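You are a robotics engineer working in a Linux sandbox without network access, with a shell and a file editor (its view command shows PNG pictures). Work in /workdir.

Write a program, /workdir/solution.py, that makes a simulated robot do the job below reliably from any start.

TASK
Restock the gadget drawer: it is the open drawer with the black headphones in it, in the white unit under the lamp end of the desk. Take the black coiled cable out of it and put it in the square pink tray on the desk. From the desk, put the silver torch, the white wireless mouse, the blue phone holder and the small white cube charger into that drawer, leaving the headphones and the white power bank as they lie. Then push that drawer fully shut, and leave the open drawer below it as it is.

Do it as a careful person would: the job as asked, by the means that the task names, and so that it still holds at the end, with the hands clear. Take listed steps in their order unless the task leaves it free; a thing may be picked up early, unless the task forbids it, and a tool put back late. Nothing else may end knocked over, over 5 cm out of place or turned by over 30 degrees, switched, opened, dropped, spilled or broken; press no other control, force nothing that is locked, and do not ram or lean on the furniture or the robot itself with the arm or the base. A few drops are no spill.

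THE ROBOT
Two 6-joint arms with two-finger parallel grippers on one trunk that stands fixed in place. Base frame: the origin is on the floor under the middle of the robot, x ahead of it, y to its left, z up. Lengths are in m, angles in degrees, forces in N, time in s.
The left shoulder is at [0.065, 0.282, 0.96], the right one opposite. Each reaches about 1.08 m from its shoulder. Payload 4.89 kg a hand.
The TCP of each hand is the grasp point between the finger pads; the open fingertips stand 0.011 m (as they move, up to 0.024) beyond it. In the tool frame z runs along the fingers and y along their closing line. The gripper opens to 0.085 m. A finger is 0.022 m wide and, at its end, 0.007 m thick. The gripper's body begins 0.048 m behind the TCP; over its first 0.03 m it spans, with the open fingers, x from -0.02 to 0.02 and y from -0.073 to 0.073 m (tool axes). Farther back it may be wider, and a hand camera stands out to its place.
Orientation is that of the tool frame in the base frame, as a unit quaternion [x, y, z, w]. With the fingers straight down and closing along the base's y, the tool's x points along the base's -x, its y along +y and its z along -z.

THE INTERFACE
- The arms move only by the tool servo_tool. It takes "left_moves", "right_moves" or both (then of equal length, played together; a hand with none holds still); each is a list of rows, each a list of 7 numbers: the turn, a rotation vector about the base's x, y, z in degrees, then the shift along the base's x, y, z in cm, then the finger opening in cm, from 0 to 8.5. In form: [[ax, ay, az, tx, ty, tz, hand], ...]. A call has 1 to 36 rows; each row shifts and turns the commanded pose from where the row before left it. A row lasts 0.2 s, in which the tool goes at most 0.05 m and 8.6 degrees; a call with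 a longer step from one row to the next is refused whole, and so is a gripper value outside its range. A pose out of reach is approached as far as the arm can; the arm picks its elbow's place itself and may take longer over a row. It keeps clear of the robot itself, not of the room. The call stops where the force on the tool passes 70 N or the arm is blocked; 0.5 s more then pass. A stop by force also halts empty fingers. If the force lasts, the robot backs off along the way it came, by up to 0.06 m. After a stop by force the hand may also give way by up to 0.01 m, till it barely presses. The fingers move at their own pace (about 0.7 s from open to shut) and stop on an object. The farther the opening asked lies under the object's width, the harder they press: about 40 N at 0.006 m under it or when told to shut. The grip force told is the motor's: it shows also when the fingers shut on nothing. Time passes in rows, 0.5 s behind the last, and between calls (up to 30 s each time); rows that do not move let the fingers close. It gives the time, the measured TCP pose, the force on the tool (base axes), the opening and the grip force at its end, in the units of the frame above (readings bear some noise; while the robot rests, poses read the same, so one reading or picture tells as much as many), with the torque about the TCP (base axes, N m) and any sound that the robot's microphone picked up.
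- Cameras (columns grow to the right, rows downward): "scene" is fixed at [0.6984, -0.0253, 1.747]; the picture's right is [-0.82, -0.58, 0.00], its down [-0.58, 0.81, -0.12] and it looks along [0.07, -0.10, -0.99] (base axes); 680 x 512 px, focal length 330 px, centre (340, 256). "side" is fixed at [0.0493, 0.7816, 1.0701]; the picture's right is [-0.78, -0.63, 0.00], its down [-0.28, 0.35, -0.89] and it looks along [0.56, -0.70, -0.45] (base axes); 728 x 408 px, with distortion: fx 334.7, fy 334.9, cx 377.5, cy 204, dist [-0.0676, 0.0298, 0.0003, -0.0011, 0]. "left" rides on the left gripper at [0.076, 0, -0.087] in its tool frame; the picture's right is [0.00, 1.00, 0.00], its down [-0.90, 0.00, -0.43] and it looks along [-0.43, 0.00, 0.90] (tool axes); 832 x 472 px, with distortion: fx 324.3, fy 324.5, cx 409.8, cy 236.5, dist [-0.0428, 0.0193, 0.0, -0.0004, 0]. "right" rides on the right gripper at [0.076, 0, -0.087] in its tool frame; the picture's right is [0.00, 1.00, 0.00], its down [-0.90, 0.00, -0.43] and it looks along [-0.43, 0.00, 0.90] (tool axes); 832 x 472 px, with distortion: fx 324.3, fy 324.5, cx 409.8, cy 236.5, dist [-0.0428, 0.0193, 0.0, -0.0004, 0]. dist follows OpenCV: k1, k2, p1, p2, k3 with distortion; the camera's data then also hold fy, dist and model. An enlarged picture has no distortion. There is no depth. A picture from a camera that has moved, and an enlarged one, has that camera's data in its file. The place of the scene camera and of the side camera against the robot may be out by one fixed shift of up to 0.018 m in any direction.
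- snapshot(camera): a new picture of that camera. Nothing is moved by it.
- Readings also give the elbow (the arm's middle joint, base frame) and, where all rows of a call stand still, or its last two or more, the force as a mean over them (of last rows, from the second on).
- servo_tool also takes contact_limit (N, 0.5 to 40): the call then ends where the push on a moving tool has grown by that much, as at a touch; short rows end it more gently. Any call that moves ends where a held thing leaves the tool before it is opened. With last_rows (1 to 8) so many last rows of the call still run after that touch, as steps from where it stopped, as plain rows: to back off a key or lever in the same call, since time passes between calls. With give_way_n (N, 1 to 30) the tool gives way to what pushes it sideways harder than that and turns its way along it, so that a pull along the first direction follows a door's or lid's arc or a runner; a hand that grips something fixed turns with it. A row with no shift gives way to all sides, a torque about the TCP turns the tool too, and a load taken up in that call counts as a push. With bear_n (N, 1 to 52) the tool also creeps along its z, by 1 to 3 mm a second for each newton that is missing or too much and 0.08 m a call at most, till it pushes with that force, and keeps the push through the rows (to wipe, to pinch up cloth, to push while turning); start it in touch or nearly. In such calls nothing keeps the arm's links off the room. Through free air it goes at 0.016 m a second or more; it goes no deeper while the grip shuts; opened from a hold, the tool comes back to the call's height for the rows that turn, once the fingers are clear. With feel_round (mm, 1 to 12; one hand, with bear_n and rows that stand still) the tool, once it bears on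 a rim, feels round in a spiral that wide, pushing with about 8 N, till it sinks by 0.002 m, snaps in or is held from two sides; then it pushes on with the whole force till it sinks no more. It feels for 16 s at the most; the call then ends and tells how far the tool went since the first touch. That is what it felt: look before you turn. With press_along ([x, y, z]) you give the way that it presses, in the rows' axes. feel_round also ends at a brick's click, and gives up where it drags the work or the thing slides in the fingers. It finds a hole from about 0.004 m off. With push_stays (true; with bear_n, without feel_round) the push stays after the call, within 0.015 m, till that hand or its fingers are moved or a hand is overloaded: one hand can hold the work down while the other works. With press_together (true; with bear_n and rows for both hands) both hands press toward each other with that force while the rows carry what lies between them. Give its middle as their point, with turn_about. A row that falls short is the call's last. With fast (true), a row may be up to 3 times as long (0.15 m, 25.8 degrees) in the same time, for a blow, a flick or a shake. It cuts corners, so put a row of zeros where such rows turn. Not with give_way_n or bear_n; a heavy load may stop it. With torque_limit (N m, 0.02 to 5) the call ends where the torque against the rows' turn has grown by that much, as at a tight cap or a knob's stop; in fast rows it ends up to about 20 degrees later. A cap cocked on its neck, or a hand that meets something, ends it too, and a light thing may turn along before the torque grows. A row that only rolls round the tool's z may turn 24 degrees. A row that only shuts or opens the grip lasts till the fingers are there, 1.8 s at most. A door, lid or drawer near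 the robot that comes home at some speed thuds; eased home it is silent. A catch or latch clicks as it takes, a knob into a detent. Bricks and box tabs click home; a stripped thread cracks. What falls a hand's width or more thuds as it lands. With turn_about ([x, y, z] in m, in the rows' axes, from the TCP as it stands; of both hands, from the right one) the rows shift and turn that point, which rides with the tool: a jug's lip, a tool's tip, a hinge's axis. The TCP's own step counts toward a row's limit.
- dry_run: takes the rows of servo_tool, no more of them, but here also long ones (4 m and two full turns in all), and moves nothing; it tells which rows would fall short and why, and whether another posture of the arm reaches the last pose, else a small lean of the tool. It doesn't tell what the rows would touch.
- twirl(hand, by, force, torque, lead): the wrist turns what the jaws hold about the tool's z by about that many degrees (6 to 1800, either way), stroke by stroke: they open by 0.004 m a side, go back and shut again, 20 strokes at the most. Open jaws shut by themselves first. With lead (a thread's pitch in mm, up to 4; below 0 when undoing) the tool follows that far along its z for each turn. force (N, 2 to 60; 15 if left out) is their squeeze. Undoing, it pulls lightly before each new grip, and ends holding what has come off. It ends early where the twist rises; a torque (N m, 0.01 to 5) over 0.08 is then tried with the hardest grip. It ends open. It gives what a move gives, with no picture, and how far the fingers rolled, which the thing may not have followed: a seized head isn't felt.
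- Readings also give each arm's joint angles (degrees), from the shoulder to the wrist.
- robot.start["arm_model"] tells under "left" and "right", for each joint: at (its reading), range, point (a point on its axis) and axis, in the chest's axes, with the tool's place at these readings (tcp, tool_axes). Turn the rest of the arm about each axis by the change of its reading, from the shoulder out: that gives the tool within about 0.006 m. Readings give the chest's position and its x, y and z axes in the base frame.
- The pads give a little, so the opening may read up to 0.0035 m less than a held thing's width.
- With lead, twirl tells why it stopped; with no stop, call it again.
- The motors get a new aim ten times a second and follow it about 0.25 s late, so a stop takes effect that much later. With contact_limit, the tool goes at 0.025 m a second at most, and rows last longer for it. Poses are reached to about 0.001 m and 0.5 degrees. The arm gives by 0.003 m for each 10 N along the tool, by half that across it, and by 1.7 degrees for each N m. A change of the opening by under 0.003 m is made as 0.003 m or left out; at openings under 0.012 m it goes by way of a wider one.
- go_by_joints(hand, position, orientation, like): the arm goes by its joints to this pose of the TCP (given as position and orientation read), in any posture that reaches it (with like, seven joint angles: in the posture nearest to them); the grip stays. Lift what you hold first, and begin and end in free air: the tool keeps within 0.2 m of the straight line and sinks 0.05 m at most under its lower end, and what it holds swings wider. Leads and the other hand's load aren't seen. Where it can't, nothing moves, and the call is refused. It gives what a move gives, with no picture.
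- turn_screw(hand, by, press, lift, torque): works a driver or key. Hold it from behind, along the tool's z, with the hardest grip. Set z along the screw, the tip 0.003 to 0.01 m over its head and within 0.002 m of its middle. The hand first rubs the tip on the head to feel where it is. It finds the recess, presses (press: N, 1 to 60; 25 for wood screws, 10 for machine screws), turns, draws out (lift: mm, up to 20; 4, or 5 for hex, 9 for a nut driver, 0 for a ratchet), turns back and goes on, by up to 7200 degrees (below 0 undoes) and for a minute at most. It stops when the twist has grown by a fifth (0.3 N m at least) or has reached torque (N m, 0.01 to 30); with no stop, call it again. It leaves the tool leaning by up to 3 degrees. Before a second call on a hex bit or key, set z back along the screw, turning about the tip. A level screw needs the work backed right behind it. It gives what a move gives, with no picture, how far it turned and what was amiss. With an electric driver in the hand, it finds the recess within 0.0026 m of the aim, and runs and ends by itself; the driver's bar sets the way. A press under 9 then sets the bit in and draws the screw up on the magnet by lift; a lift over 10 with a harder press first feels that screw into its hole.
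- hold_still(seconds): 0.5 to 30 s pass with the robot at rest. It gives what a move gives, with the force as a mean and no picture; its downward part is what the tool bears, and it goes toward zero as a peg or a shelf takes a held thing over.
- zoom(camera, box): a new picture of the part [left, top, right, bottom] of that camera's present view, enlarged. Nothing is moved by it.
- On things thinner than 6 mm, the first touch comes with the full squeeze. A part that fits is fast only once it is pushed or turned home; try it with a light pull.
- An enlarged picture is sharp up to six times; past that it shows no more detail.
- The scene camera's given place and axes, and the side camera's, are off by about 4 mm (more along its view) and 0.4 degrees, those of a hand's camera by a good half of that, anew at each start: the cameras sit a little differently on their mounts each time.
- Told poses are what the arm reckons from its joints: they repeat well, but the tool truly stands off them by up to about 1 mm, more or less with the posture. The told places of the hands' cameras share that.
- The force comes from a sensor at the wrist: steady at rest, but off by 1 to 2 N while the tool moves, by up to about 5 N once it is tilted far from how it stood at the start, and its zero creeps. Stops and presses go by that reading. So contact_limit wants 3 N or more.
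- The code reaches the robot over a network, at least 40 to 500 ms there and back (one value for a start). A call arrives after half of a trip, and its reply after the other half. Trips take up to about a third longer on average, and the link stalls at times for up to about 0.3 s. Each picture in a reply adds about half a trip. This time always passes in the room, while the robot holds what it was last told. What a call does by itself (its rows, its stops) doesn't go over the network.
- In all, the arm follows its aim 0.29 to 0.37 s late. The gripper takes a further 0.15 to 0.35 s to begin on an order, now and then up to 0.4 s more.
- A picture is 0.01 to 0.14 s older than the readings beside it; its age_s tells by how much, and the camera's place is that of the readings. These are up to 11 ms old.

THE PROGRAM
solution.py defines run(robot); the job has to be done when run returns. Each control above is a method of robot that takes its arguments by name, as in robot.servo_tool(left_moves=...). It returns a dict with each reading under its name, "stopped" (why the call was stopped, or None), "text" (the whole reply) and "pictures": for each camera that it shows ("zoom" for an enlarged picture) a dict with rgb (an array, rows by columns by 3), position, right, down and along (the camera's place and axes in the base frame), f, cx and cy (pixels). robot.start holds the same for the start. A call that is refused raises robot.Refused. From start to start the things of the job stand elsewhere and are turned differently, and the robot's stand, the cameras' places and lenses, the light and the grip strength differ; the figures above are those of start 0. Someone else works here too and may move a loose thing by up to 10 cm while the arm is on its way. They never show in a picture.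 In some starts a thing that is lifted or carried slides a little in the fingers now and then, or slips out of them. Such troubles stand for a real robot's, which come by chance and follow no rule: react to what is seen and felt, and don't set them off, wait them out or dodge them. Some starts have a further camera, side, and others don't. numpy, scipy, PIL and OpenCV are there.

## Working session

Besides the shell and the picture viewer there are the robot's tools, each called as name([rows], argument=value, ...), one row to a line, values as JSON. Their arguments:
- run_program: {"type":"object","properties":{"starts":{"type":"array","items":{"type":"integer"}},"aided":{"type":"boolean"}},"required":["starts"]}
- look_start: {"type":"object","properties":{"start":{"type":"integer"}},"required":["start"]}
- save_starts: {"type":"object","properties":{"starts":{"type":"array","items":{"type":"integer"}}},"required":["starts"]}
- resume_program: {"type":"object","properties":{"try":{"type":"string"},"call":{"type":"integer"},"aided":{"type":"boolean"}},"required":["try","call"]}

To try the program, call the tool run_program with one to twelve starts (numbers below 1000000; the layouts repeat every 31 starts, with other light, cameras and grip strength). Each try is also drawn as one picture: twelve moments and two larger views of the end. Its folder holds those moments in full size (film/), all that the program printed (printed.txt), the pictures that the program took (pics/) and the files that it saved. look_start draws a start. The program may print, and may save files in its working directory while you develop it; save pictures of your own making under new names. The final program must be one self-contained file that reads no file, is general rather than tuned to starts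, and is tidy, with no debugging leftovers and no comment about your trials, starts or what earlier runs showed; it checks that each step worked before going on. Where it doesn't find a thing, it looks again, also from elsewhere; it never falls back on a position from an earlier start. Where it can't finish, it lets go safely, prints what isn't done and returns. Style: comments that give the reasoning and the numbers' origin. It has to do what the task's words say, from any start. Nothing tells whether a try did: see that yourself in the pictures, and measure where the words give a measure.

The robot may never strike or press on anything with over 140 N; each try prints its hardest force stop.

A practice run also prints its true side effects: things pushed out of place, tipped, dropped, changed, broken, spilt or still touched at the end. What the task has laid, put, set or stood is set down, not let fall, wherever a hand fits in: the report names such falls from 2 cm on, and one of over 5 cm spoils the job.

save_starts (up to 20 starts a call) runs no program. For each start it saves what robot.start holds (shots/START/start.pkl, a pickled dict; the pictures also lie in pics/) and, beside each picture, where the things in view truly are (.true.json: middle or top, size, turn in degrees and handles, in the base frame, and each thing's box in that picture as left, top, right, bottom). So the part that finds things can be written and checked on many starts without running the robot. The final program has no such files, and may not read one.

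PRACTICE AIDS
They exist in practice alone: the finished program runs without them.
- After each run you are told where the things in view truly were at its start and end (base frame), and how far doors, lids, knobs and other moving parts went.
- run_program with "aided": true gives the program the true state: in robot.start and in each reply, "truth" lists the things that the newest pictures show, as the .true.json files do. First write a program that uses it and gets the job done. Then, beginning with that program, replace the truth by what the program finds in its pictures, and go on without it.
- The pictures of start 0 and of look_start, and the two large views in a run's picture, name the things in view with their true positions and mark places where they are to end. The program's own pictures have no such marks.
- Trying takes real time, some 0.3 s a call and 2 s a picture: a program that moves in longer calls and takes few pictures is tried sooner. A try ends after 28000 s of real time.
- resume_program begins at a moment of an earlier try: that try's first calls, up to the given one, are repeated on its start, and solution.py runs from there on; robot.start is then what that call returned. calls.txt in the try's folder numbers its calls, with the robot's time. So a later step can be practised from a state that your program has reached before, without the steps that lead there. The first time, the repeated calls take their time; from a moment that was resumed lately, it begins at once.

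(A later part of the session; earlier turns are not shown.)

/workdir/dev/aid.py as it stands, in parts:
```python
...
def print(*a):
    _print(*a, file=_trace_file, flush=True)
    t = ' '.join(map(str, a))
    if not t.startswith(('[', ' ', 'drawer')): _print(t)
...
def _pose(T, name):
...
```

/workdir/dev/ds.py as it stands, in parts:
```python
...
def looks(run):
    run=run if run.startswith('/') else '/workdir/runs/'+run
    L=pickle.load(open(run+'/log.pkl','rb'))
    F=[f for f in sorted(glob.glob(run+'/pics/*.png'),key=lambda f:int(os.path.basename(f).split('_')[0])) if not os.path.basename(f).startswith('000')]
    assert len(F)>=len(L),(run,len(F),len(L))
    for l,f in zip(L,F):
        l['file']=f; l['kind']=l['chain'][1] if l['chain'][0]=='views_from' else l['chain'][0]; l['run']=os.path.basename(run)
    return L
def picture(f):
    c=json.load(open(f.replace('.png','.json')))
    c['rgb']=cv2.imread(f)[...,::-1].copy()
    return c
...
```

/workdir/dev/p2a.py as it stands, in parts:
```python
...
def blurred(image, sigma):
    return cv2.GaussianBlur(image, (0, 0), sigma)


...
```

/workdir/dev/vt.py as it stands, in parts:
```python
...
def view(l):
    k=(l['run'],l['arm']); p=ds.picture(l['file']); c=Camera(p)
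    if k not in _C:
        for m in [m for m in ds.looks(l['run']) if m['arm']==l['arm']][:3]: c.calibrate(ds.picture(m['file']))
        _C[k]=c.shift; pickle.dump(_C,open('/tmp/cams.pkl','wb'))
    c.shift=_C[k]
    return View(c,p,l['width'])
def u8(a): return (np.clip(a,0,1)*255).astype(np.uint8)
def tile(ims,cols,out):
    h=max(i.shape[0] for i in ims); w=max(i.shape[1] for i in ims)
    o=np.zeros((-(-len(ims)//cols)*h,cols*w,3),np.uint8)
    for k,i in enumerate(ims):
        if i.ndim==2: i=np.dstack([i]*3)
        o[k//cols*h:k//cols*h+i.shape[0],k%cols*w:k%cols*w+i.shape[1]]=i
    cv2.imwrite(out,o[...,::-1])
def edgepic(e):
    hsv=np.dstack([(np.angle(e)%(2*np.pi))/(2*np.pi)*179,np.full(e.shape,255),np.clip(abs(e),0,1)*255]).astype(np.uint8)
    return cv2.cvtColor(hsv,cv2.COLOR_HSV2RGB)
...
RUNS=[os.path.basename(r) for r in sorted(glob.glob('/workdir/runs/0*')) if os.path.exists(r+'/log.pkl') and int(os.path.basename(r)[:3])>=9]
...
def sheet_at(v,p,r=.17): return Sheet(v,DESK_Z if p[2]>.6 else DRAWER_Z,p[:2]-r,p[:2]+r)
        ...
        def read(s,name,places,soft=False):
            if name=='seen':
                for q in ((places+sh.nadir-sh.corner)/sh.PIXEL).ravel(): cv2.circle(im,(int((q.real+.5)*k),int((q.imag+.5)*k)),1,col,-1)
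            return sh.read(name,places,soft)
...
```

```bash
cd /workdir; for f in vt t1 t2 t2r t3 show ds; do echo "### $f"; cat dev/$f.py; done
```

```text
### vt
import sys,time,glob,os; sys.path.insert(0,'/workdir/dev')
import numpy; numpy.set_printoptions(suppress=True,linewidth=200,precision=4)
for f in ('p1_core','p2a','p2b'): exec(open(f'/workdir/dev/{f}.py').read())
import ds
from mont import mont
import pickle
_C=pickle.load(open('/tmp/cams.pkl','rb')) if os.path.exists('/tmp/cams.pkl') else {}
def view(l):
    k=(l['run'],l['arm']); p=ds.picture(l['file']); c=Camera(p)
    if k not in _C:
        for m in [m for m in ds.looks(l['run']) if m['arm']==l['arm']][:3]: c.calibrate(ds.picture(m['file']))
        _C[k]=c.shift; pickle.dump(_C,open('/tmp/cams.pkl','wb'))
    c.shift=_C[k]
    return View(c,p,l['width'])
def u8(a): return (np.clip(a,0,1)*255).astype(np.uint8)
def tile(ims,cols,out):
    h=max(i.shape[0] for i in ims); w=max(i.shape[1] for i in ims)
    o=np.zeros((-(-len(ims)//cols)*h,cols*w,3),np.uint8)
    for k,i in enumerate(ims):
        if i.ndim==2: i=np.dstack([i]*3)
        o[k//cols*h:k//cols*h+i.shape[0],k%cols*w:k%cols*w+i.shape[1]]=i
    cv2.imwrite(out,o[...,::-1])
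def edgepic(e):
    hsv=np.dstack([(np.angle(e)%(2*np.pi))/(2*np.pi)*179,np.full(e.shape,255),np.clip(abs(e),0,1)*255]).astype(np.uint8)
    return cv2.cvtColor(hsv,cv2.COLOR_HSV2RGB)
exec(open('/workdir/dev/aid.py').read().split("class _Robot")[0].split("np.set_printoptions")[1].split('\n',1)[1])
RUNS=[os.path.basename(r) for r in sorted(glob.glob('/workdir/runs/0*')) if os.path.exists(r+'/log.pkl') and int(os.path.basename(r)[:3])>=9]
def size(name): return np.linalg.norm(THINGS[name].outline,axis=1).max()
def sheet_at(v,p,r=.17): return Sheet(v,DESK_Z if p[2]>.6 else DRAWER_Z,p[:2]-r,p[:2]+r)
def draw(sh,parts,pose,im=None,k=3,col=(255,0,0)):
    if im is None: im=cv2.resize(u8(sh.rgb*.75),None,fx=k,fy=k,interpolation=cv2.INTER_CUBIC)
    class Spy:
        altitude=sh.altitude
        def read(s,name,places,soft=False):
            if name=='seen':
                for q in ((places+sh.nadir-sh.corner)/sh.PIXEL).ravel(): cv2.circle(im,(int((q.real+.5)*k),int((q.imag+.5)*k)),1,col,-1)
            return sh.read(name,places,soft)
    p=np.array(pose,np.float32)[None]
    for part in parts: part.rate(Spy(),as_complex(p)[:,None]-sh.nadir,np.exp(1j*np.radians(p[:,3:])),p[:,2:3]-np.float32(sh.z),False)
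    return im
### t1
exec(open('vt.py').read())
import pickle
R=[]; t=time.time()
for run in RUNS:
    for l in ds.looks(run):
        if l['kind'] in ('look_again','approach','release','lay') and l['n']<240:
            v=view(l)
            for name in (l['name'],) if l['kind']!='lay' else (TRAY,) if l['name']==CABLE else ():
                p=_pose(l['truth'],name)
                if p is None or l['truth'][_N[name]]['tilt']>5 and name!=TORCH: continue
                sh=sheet_at(v,p,.14); q,s=refined(LOOKS[name].parts,[sh],p,size(name))
                R.append(dict(run=run,arm=l['arm'],kind=l['kind'],n=l['n'],name=name,p=p,q=q,s=s,st=l['stance'],cam=v.position))
pickle.dump(R,open('/tmp/R.pkl','wb')); print(time.time()-t,len(R))
for name in LOOKS:
    r=[x for x in R if x['name']==name]
    if r:
        e=np.array([np.r_[to_local(x['p'],x['q'])*1000,wrap(x['q'][3]-x['p'][3])] for x in r]); s=np.array([x['s'] for x in r])
        print(name,len(r),'mean',e.mean(0).round(1),'sd',e.std(0).round(1),'max',abs(e).max(0).round(1),'score',np.percentile(s,[0,5,50,100]).round(2))
### t2
exec(open('vt.py').read())
R=[]; T=dict.fromkeys(list(LOOKS)+['sheet'],0)
runs=RUNS[int(sys.argv[1])::2]
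for run in runs:
    L=ds.looks(run); k=[l['kind'] for l in L].index('survey_drawer'); desk=L[k]['desk']; dr=L[k]['drawer']
    for Ls,z,lo,hi,pl,names in (([l for l in L[:k] if l['kind']=='survey_desk'],DESK_Z,desk[:2]+[-.05,-1.0],desk[:2]+[.45,.25],desk[:2]+grid(np.arange(0,.32,.004),np.arange(-.92,.17,.004)),(TRAY,TORCH,MOUSE,HOLDER,CHARGER,CABLE)),
                   (L[k:k+2],DRAWER_Z,dr[:2]+[-.05,-.2],dr[:2]+[.5,.2],dr[:2]+grid(np.arange(.025,.36,.004),np.arange(-.13,.13,.004)),(CABLE,POWER_BANK,TORCH,MOUSE,HOLDER,CHARGER))):
        t=time.time(); sh=[Sheet(view(l),z,lo,hi) for l in Ls]; T['sheet']+=time.time()-t
        for name in names:
            p=[q for q in (_pose(l['truth'],name) for l in Ls) if q is not None and abs(q[2]-z)<.02]; p=p[-1] if p else None
            t=time.time(); F=candidates(name,sh,pl,z); T[name]+=time.time()-t
            far=pl if p is None else pl[np.linalg.norm(pl-p[:2],axis=1)>.035]
            W=F if p is None else candidates(name,sh,far,z)
            if p is not None: W=[w for w in W if np.linalg.norm(w[0][:2]-p[:2])>.03]
            R.append(dict(run=run,z=z,name=name,p=p,F=F,W=W,o=desk[:2]-[.74,.25]))
pickle.dump(R,open(f'/tmp/R2_{sys.argv[1]}.pkl','wb')); print({k:round(v/len(runs),2) for k,v in T.items()})
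### t2r
exec(open('vt.py').read())
R=sum([pickle.load(open(f'/tmp/R2_{i}.pkl','rb')) for i in (0,1)],[])
for z in (DESK_Z,DRAWER_Z):
  for name in LOOKS:
    r=[x for x in R if x['name']==name and x['z']==z]
    if not r: continue
    t=[x for x in r if x['p'] is not None]; w=sorted([(round(float(x['W'][0][1]),2),x['run'][4:],(x['W'][0][0][:2]-x['o']).round(2).tolist()) for x in r if x['W']])[::-1]
    print(z,name,'FALSE',w[:3])
    if t:
        e=np.array([np.r_[to_local(x['p'],x['F'][0][0])*1000,wrap(x['F'][0][0][3]-x['p'][3],LOOKS[name].period)] if x['F'] else [999]*3 for x in t]); s=np.array([x['F'][0][1] if x['F'] else 0 for x in t]); bad=(abs(e)>[8,8,8]).any(1)
        print('     mean',e[~bad].mean(0).round(1),'sd',e[~bad].std(0).round(1),'score',np.percentile(s,[0,10,50,100]).round(2),'BAD',[(x['run'][4:],ee.round(),round(float(ss),2)) for x,ee,ss,b in zip(t,e,s,bad) if b])
### t3
exec(open('vt.py').read())
# mean brightness (normalised by local mean) of a thing in its own frame, at a chosen height, split by the side the camera is on
name=sys.argv[1]; z=float(sys.argv[2]); hx,hy=float(sys.argv[3]),float(sys.argv[4]); res=.00025*float(sys.argv[5])
U,V=np.meshgrid(np.arange(-hx,hx,res),np.arange(hy,-hy,-res)); acc={}
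for run in RUNS:
    for l in ds.looks(run):
        p=_pose(l['truth'],name)
        if p is None or l['n']>200 or l['kind']=='lay' and l['name']==name or min(abs(p[2]-s) for s in(DESK_Z,DRAWER_Z,DESK_Z+TRAY_FLOOR))>.001: continue
        c=np.array(ds.json.load(open(l['file'].replace('png','json')))['position']); d=to_local(p,c)/(c[2]-p[2])
        if np.hypot(*d)>.8 or c[2]-p[2]>.4: continue
        key='top' if np.hypot(*d)<.25 else ('+x','+y','-x','-y')[int(np.round(np.arctan2(d[1],d[0])/np.pi*2))%4]
        v=view(l); uv=v.project(at_height(to_world(p,np.dstack([U,V])),p[2]+z)); g=cv2.remap(v.rgb,uv,None,1).mean(2); m=cv2.remap(v.unhidden,uv,None,0)
        if m.mean()<.9: continue
        a=acc.setdefault(key,[0,0,[]]); a[0]+=g/np.median(g[m>0])*m; a[1]+=m; a[2].append(d)
ims=[]
for k,(s,n,d) in sorted(acc.items()):
    im=np.dstack([u8((s/np.maximum(n,1)-1)*float(sys.argv[6])+.55)]*3)
    for x in np.arange(-np.floor(hx/.01)*.01,hx,.01): j=int(round((x+hx)/res)); im[::5,j]=(255,0,0); cv2.putText(im,f'{x*1000:.0f}',(j+1,10),0,.35,(255,0,0))
    for y in np.arange(-np.floor(hy/.01)*.01,hy,.01): i=min(int(round((hy-y)/res)),len(im)-1); im[i,::5]=(255,0,0); cv2.putText(im,f'{y*1000:.0f}',(0,i-2),0,.35,(255,0,0))
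    cv2.putText(im,f'{k} n={len(d)} {np.mean(d,0).round(2)}',(30,len(im)-8),0,.6,(0,0,255),2); ims.append(im)
tile(ims,int(sys.argv[7]),sys.argv[8])
### show
exec(open('vt.py').read())
name=sys.argv[1]; kind=sys.argv[2].split(','); ims=[]; r=float(sys.argv[3]); k=int(.3/r+.5)
for run in RUNS[int(sys.argv[4])::int(sys.argv[5])]:
    c=[]
    for l in ds.looks(run):
        p=_pose(l['truth'],name)
        if l['kind'] in kind and p is not None and (l['name'] in(None,name)) and l['n']<200:
            pic=ds.picture(l['file']); c.append((np.linalg.norm(np.array(pic['position'])[:2]-p[:2]),l['n'],l,p))
    _,_,l,p=min(c,key=lambda x:x[:2]); sh=sheet_at(view(l),p,r); q,s=refined(LOOKS[name].parts,[sh],p,size(name))
    a=cv2.resize(u8(sh.rgb*1.2-.5),None,fx=k,fy=k,interpolation=cv2.INTER_CUBIC); b=cv2.resize(edgepic(sh.maps['brighter']),None,fx=k,fy=k,interpolation=cv2.INTER_NEAREST)
    draw(sh,LOOKS[name].parts,q,b,k,(255,255,255)); cv2.putText(a,f"{run[4:]} {l['n']} {s:.2f}",(3,15),0,.5,(255,0,0)); ims+=[a,b]
tile(ims[:12],4 if k*r*2000>400 else 6,'../v/a.png')
### ds
"""dataset access: looks of a run, with picture files"""
import pickle, glob, os, re, numpy as np, json, cv2
def looks(run):
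    run=run if run.startswith('/') else '/workdir/runs/'+run
    L=pickle.load(open(run+'/log.pkl','rb'))
    F=[f for f in sorted(glob.glob(run+'/pics/*.png'),key=lambda f:int(os.path.basename(f).split('_')[0])) if not os.path.basename(f).startswith('000')]
    assert len(F)>=len(L),(run,len(F),len(L))
    for l,f in zip(L,F):
        l['file']=f; l['kind']=l['chain'][1] if l['chain'][0]=='views_from' else l['chain'][0]; l['run']=os.path.basename(run)
    return L
def picture(f):
    c=json.load(open(f.replace('.png','.json')))
    c['rgb']=cv2.imread(f)[...,::-1].copy()
    return c
if __name__=='__main__':
    import sys; from mont import mont
    out,cols,w,kinds=sys.argv[1],int(sys.argv[2]),int(sys.argv[3]),sys.argv[4].split(',')
    L=[l for r in sys.argv[5:] for l in looks(r) if l['kind'] in kinds or f"{l['kind']}:{l['name']}" in kinds or str(l['n']) in kinds]
    mont([l['file'] for l in L],out,cols,w,[f"{l['run'][4:]} {l['n']} {l['kind']} {l['name'] or ''}" for l in L])
```

```bash
cd /workdir/dev; export OMP_NUM_THREADS=1; ls ../runs; cat mont.py; python3 - <<'E'
import ds
for l in ds.looks('011_start5'): print(l['n'],l['arm'],l['kind'],l['name'],l['stance'].round(3))
E
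python3 ds.py ../v/a.png 3 660 survey_desk,find_furniture 011_start5
```

```text
003_start0
004_start23
005_start2
006_start2
007_start0
008_start0
009_start0
010_start1
010_start13
010_start2
010_start3
011_start10
011_start11
011_start12
011_start2
011_start4
011_start5
011_start6
011_start7
011_start8
011_start9
012_start14
012_start15
012_start16
012_start17
012_start18
012_start19
012_start2
012_start20
012_start21
import sys, cv2, numpy as np
def mont(files,out,cols,w=None,labels=None):
    ims=[cv2.imread(f) if isinstance(f,str) else f for f in files]
    if w is None: w=ims[0].shape[1]
    ims=[cv2.resize(i,(w,int(i.shape[0]*w/i.shape[1])),interpolation=cv2.INTER_AREA if w<i.shape[1] else cv2.INTER_CUBIC) for i in ims]
    h=max(i.shape[0] for i in ims)
    rows=(len(ims)+cols-1)//cols
    M=np.zeros((rows*h,cols*w,3),np.uint8)
    for k,i in enumerate(ims):
        i=i.copy()
        if labels: cv2.putText(i,str(labels[k]),(4,16),0,0.5,(0,0,255),2)
        M[k//cols*h:k//cols*h+i.shape[0],k%cols*w:k%cols*w+w]=i
    cv2.imwrite(out,M)
if __name__=='__main__':
    mont(sys.argv[4:],sys.argv[1],int(sys.argv[2]),int(sys.argv[3]))
2 left find_furniture None [  0.6     0.25    1.021  -0.047 -21.901  -0.242]
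4 left find_furniture None [ 6.800e-01  2.500e-01  1.019e+00  1.000e-03 -2.290e-01  3.440e-01]
9 left survey_desk None [ 0.74   0.25   1.02   0.031 14.818 -0.235]
12 left survey_desk None [ 0.74   0.03   1.019 -0.164 15.06   0.369]
15 left survey_desk None [ 0.74  -0.18   1.02   0.133 14.947 -0.133]
20 right survey_desk None [ 0.74  -0.1    1.021 -0.189 14.705 -0.322]
23 right survey_desk None [ 0.74  -0.351  1.02   0.188 15.175  0.322]
26 right survey_desk None [ 0.741 -0.57   1.02   0.204 15.061  0.204]
31 left survey_drawer None [  0.53    0.2     0.72    0.07  -21.788   0.364]
34 left survey_drawer None [  0.51    0.199   0.55    0.22  -14.947  -0.087]
37 left look_again cable [  0.434   0.251   0.433   4.939 -14.031  -0.2  ]
39 left approach cable [  0.412   0.248   0.349   4.837 -14.14   -0.093]
46 left lay cable [ 8.40000e-01 -9.70000e-02  8.22000e-01 -1.67941e+02 -1.41840e+01
  2.29000e-01]
52 left release cable [ 8.22000e-01 -1.01000e-01  8.94000e-01 -1.68888e+02 -1.40690e+01
  1.00000e-01]
57 right look_again torch [  0.823  -0.439   0.881 -37.704  -0.146   0.071]
59 right approach torch [  0.824  -0.438   0.825 -38.175   0.217   0.075]
65 right lay torch [ 0.79   0.059  0.818 -0.229  0.344  0.001]
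71 right release torch [ 0.791  0.06   0.891 -0.     0.115  0.   ]
76 left look_again torch [ 0.79   0.061  0.881  0.115 -0.115  0.   ]
78 left approach torch [ 0.789  0.061  0.825  0.115 -0.115  0.   ]
84 left lay torch [ 0.42   0.266  0.37  -0.459  0.343  0.231]
90 left release torch [ 0.419  0.266  0.445 -0.344  0.001 -0.229]
93 left look_again mouse [  0.748  -0.214   0.878 -89.715  13.684   7.149]
95 left approach mouse [  0.757  -0.229   0.816 -89.938  14.082   6.773]
101 left lay mouse [ 0.527  0.2    0.372 -0.191 14.137 -0.323]
107 left release mouse [ 0.508  0.199  0.449  0.22  14.136  0.088]
110 left look_again holder [ 7.4200e-01 -3.0000e-03  8.7600e-01 -6.1024e+01  5.8000e-02 -9.9000e-02]
112 left approach holder [ 7.4200e-01 -5.0000e-03  8.0100e-01 -6.1024e+01  5.8000e-02 -9.9000e-02]
118 left lay holder [  0.413   0.2     0.365 -89.675  -0.242   0.244]
124 left release holder [  0.414   0.201   0.44  -90.324   0.162   0.   ]
127 left look_again charger [ 8.4500e-01  9.0000e-03  8.8100e-01 -1.3361e+01  7.0300e+00  1.3100e-01]
129 left approach charger [ 8.540e-01  7.000e-03  8.080e-01 -1.451e+01  6.814e+00  5.800e-02]
136 left lay charger [ 5.32000e-01  1.28000e-01  3.69000e-01 -1.79647e+02  7.10900e+00
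 -1.37000e-01]
142 left release charger [ 5.43000e-01  1.28000e-01  4.45000e-01 -1.80253e+02  7.45200e+00
  3.61000e-01]
146 left work None [ 0.739 -0.099  1.02   0.265 14.591 -0.265]
149 left work None [  0.51    0.2     0.6     0.015 -14.818   0.118]
161 left shut_drawer None [ 0.51   0.2    0.56  -0.345  0.457  0.345]
```

View /workdir/v/a.png

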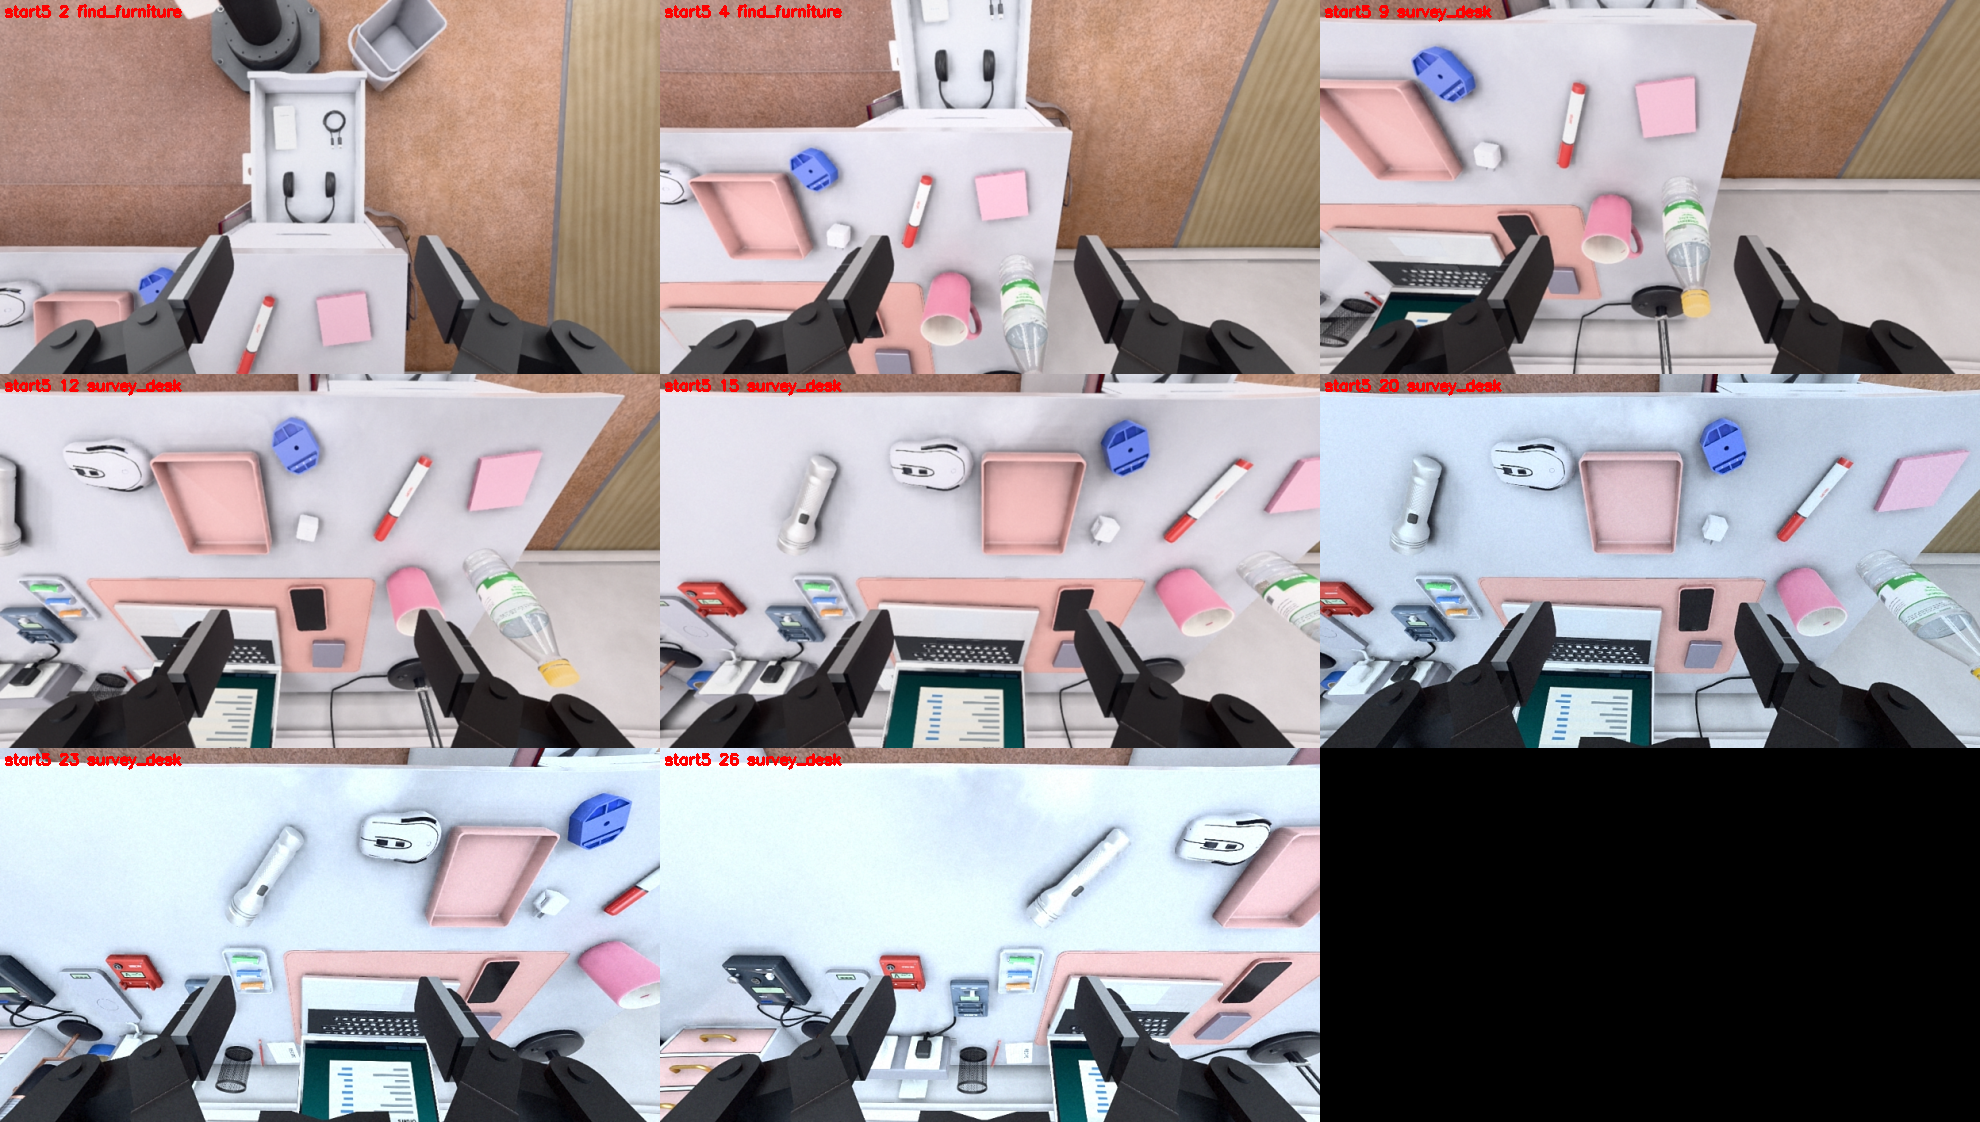

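```bash
cd /workdir/dev; export OMP_NUM_THREADS=1; cat > t4.py <<'E'
exec(open('vt.py').read())
name=sys.argv[1]; kind=sys.argv[2].split(','); ims=[]; r=float(sys.argv[3]); k=float(sys.argv[6])
for run in RUNS[int(sys.argv[4])::int(sys.argv[5])]:
    c=[]
    for l in ds.looks(run):
        p=_pose(l['truth'],name)
        if l['kind'] in kind and p is not None and (l['name'] in(None,name)) and l['n']<200:
            pic=ds.picture(l['file']); c.append((np.linalg.norm(np.array(pic['position'])-p[:3]),l['n'],l,p))
    _,_,l,p=min(c,key=lambda x:x[:2]); sh=sheet_at(view(l),p,r)
    g=sh.rgb.mean(2); d=blurred(g,1.5)-blurred(g,7); glow=d/(np.sqrt(blurred(d*d,6))+.008)
    s=blurred(g,2.5); e=(cv2.Sobel(s,-1,1,0)+1j*cv2.Sobel(s,-1,0,1))/8; e=e*abs(e)/(cv2.dilate(abs(e),np.ones((9,9)))**2+.003**2)
    R=lambda a:cv2.resize(a,None,fx=k,fy=k,interpolation=cv2.INTER_CUBIC)
    a=R(u8(sh.rgb*1.2-.5)); cv2.putText(a,f"{run[4:]} {l['n']}",(3,15),0,.5,(255,0,0)); ims+=[a,R(u8(glow/3+.5)),R(edgepic(e))]
tile(ims[:36],9,'../v/a.png')
E
python3 t4.py torch survey_desk .11 0 2 1
```

```text
(no output)
```

View /workdir/v/a.png

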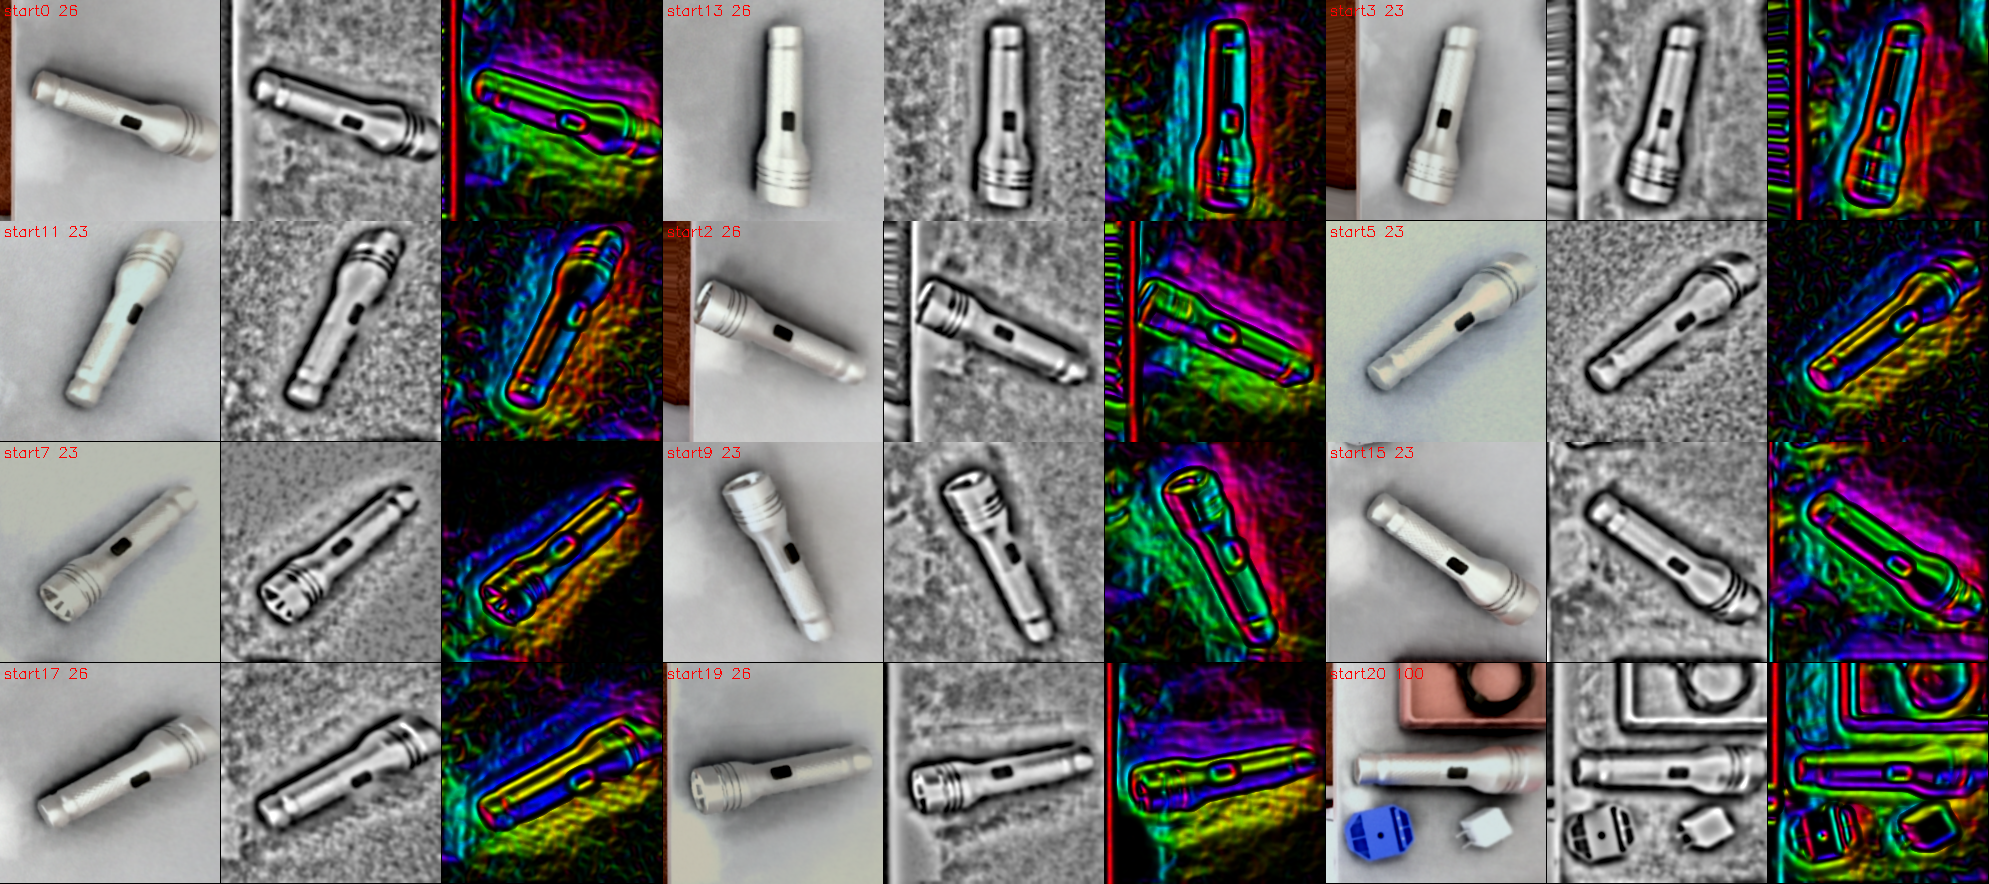

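```bash
cd /workdir/dev; export OMP_NUM_THREADS=1; python3 t4.py charger survey_desk,look_again .045 0 2 2.4; cp ../v/a.png ../v/b.png;  python3 t4.py "power bank" survey_drawer .11 1 2 1
```

```text
(no output)
```

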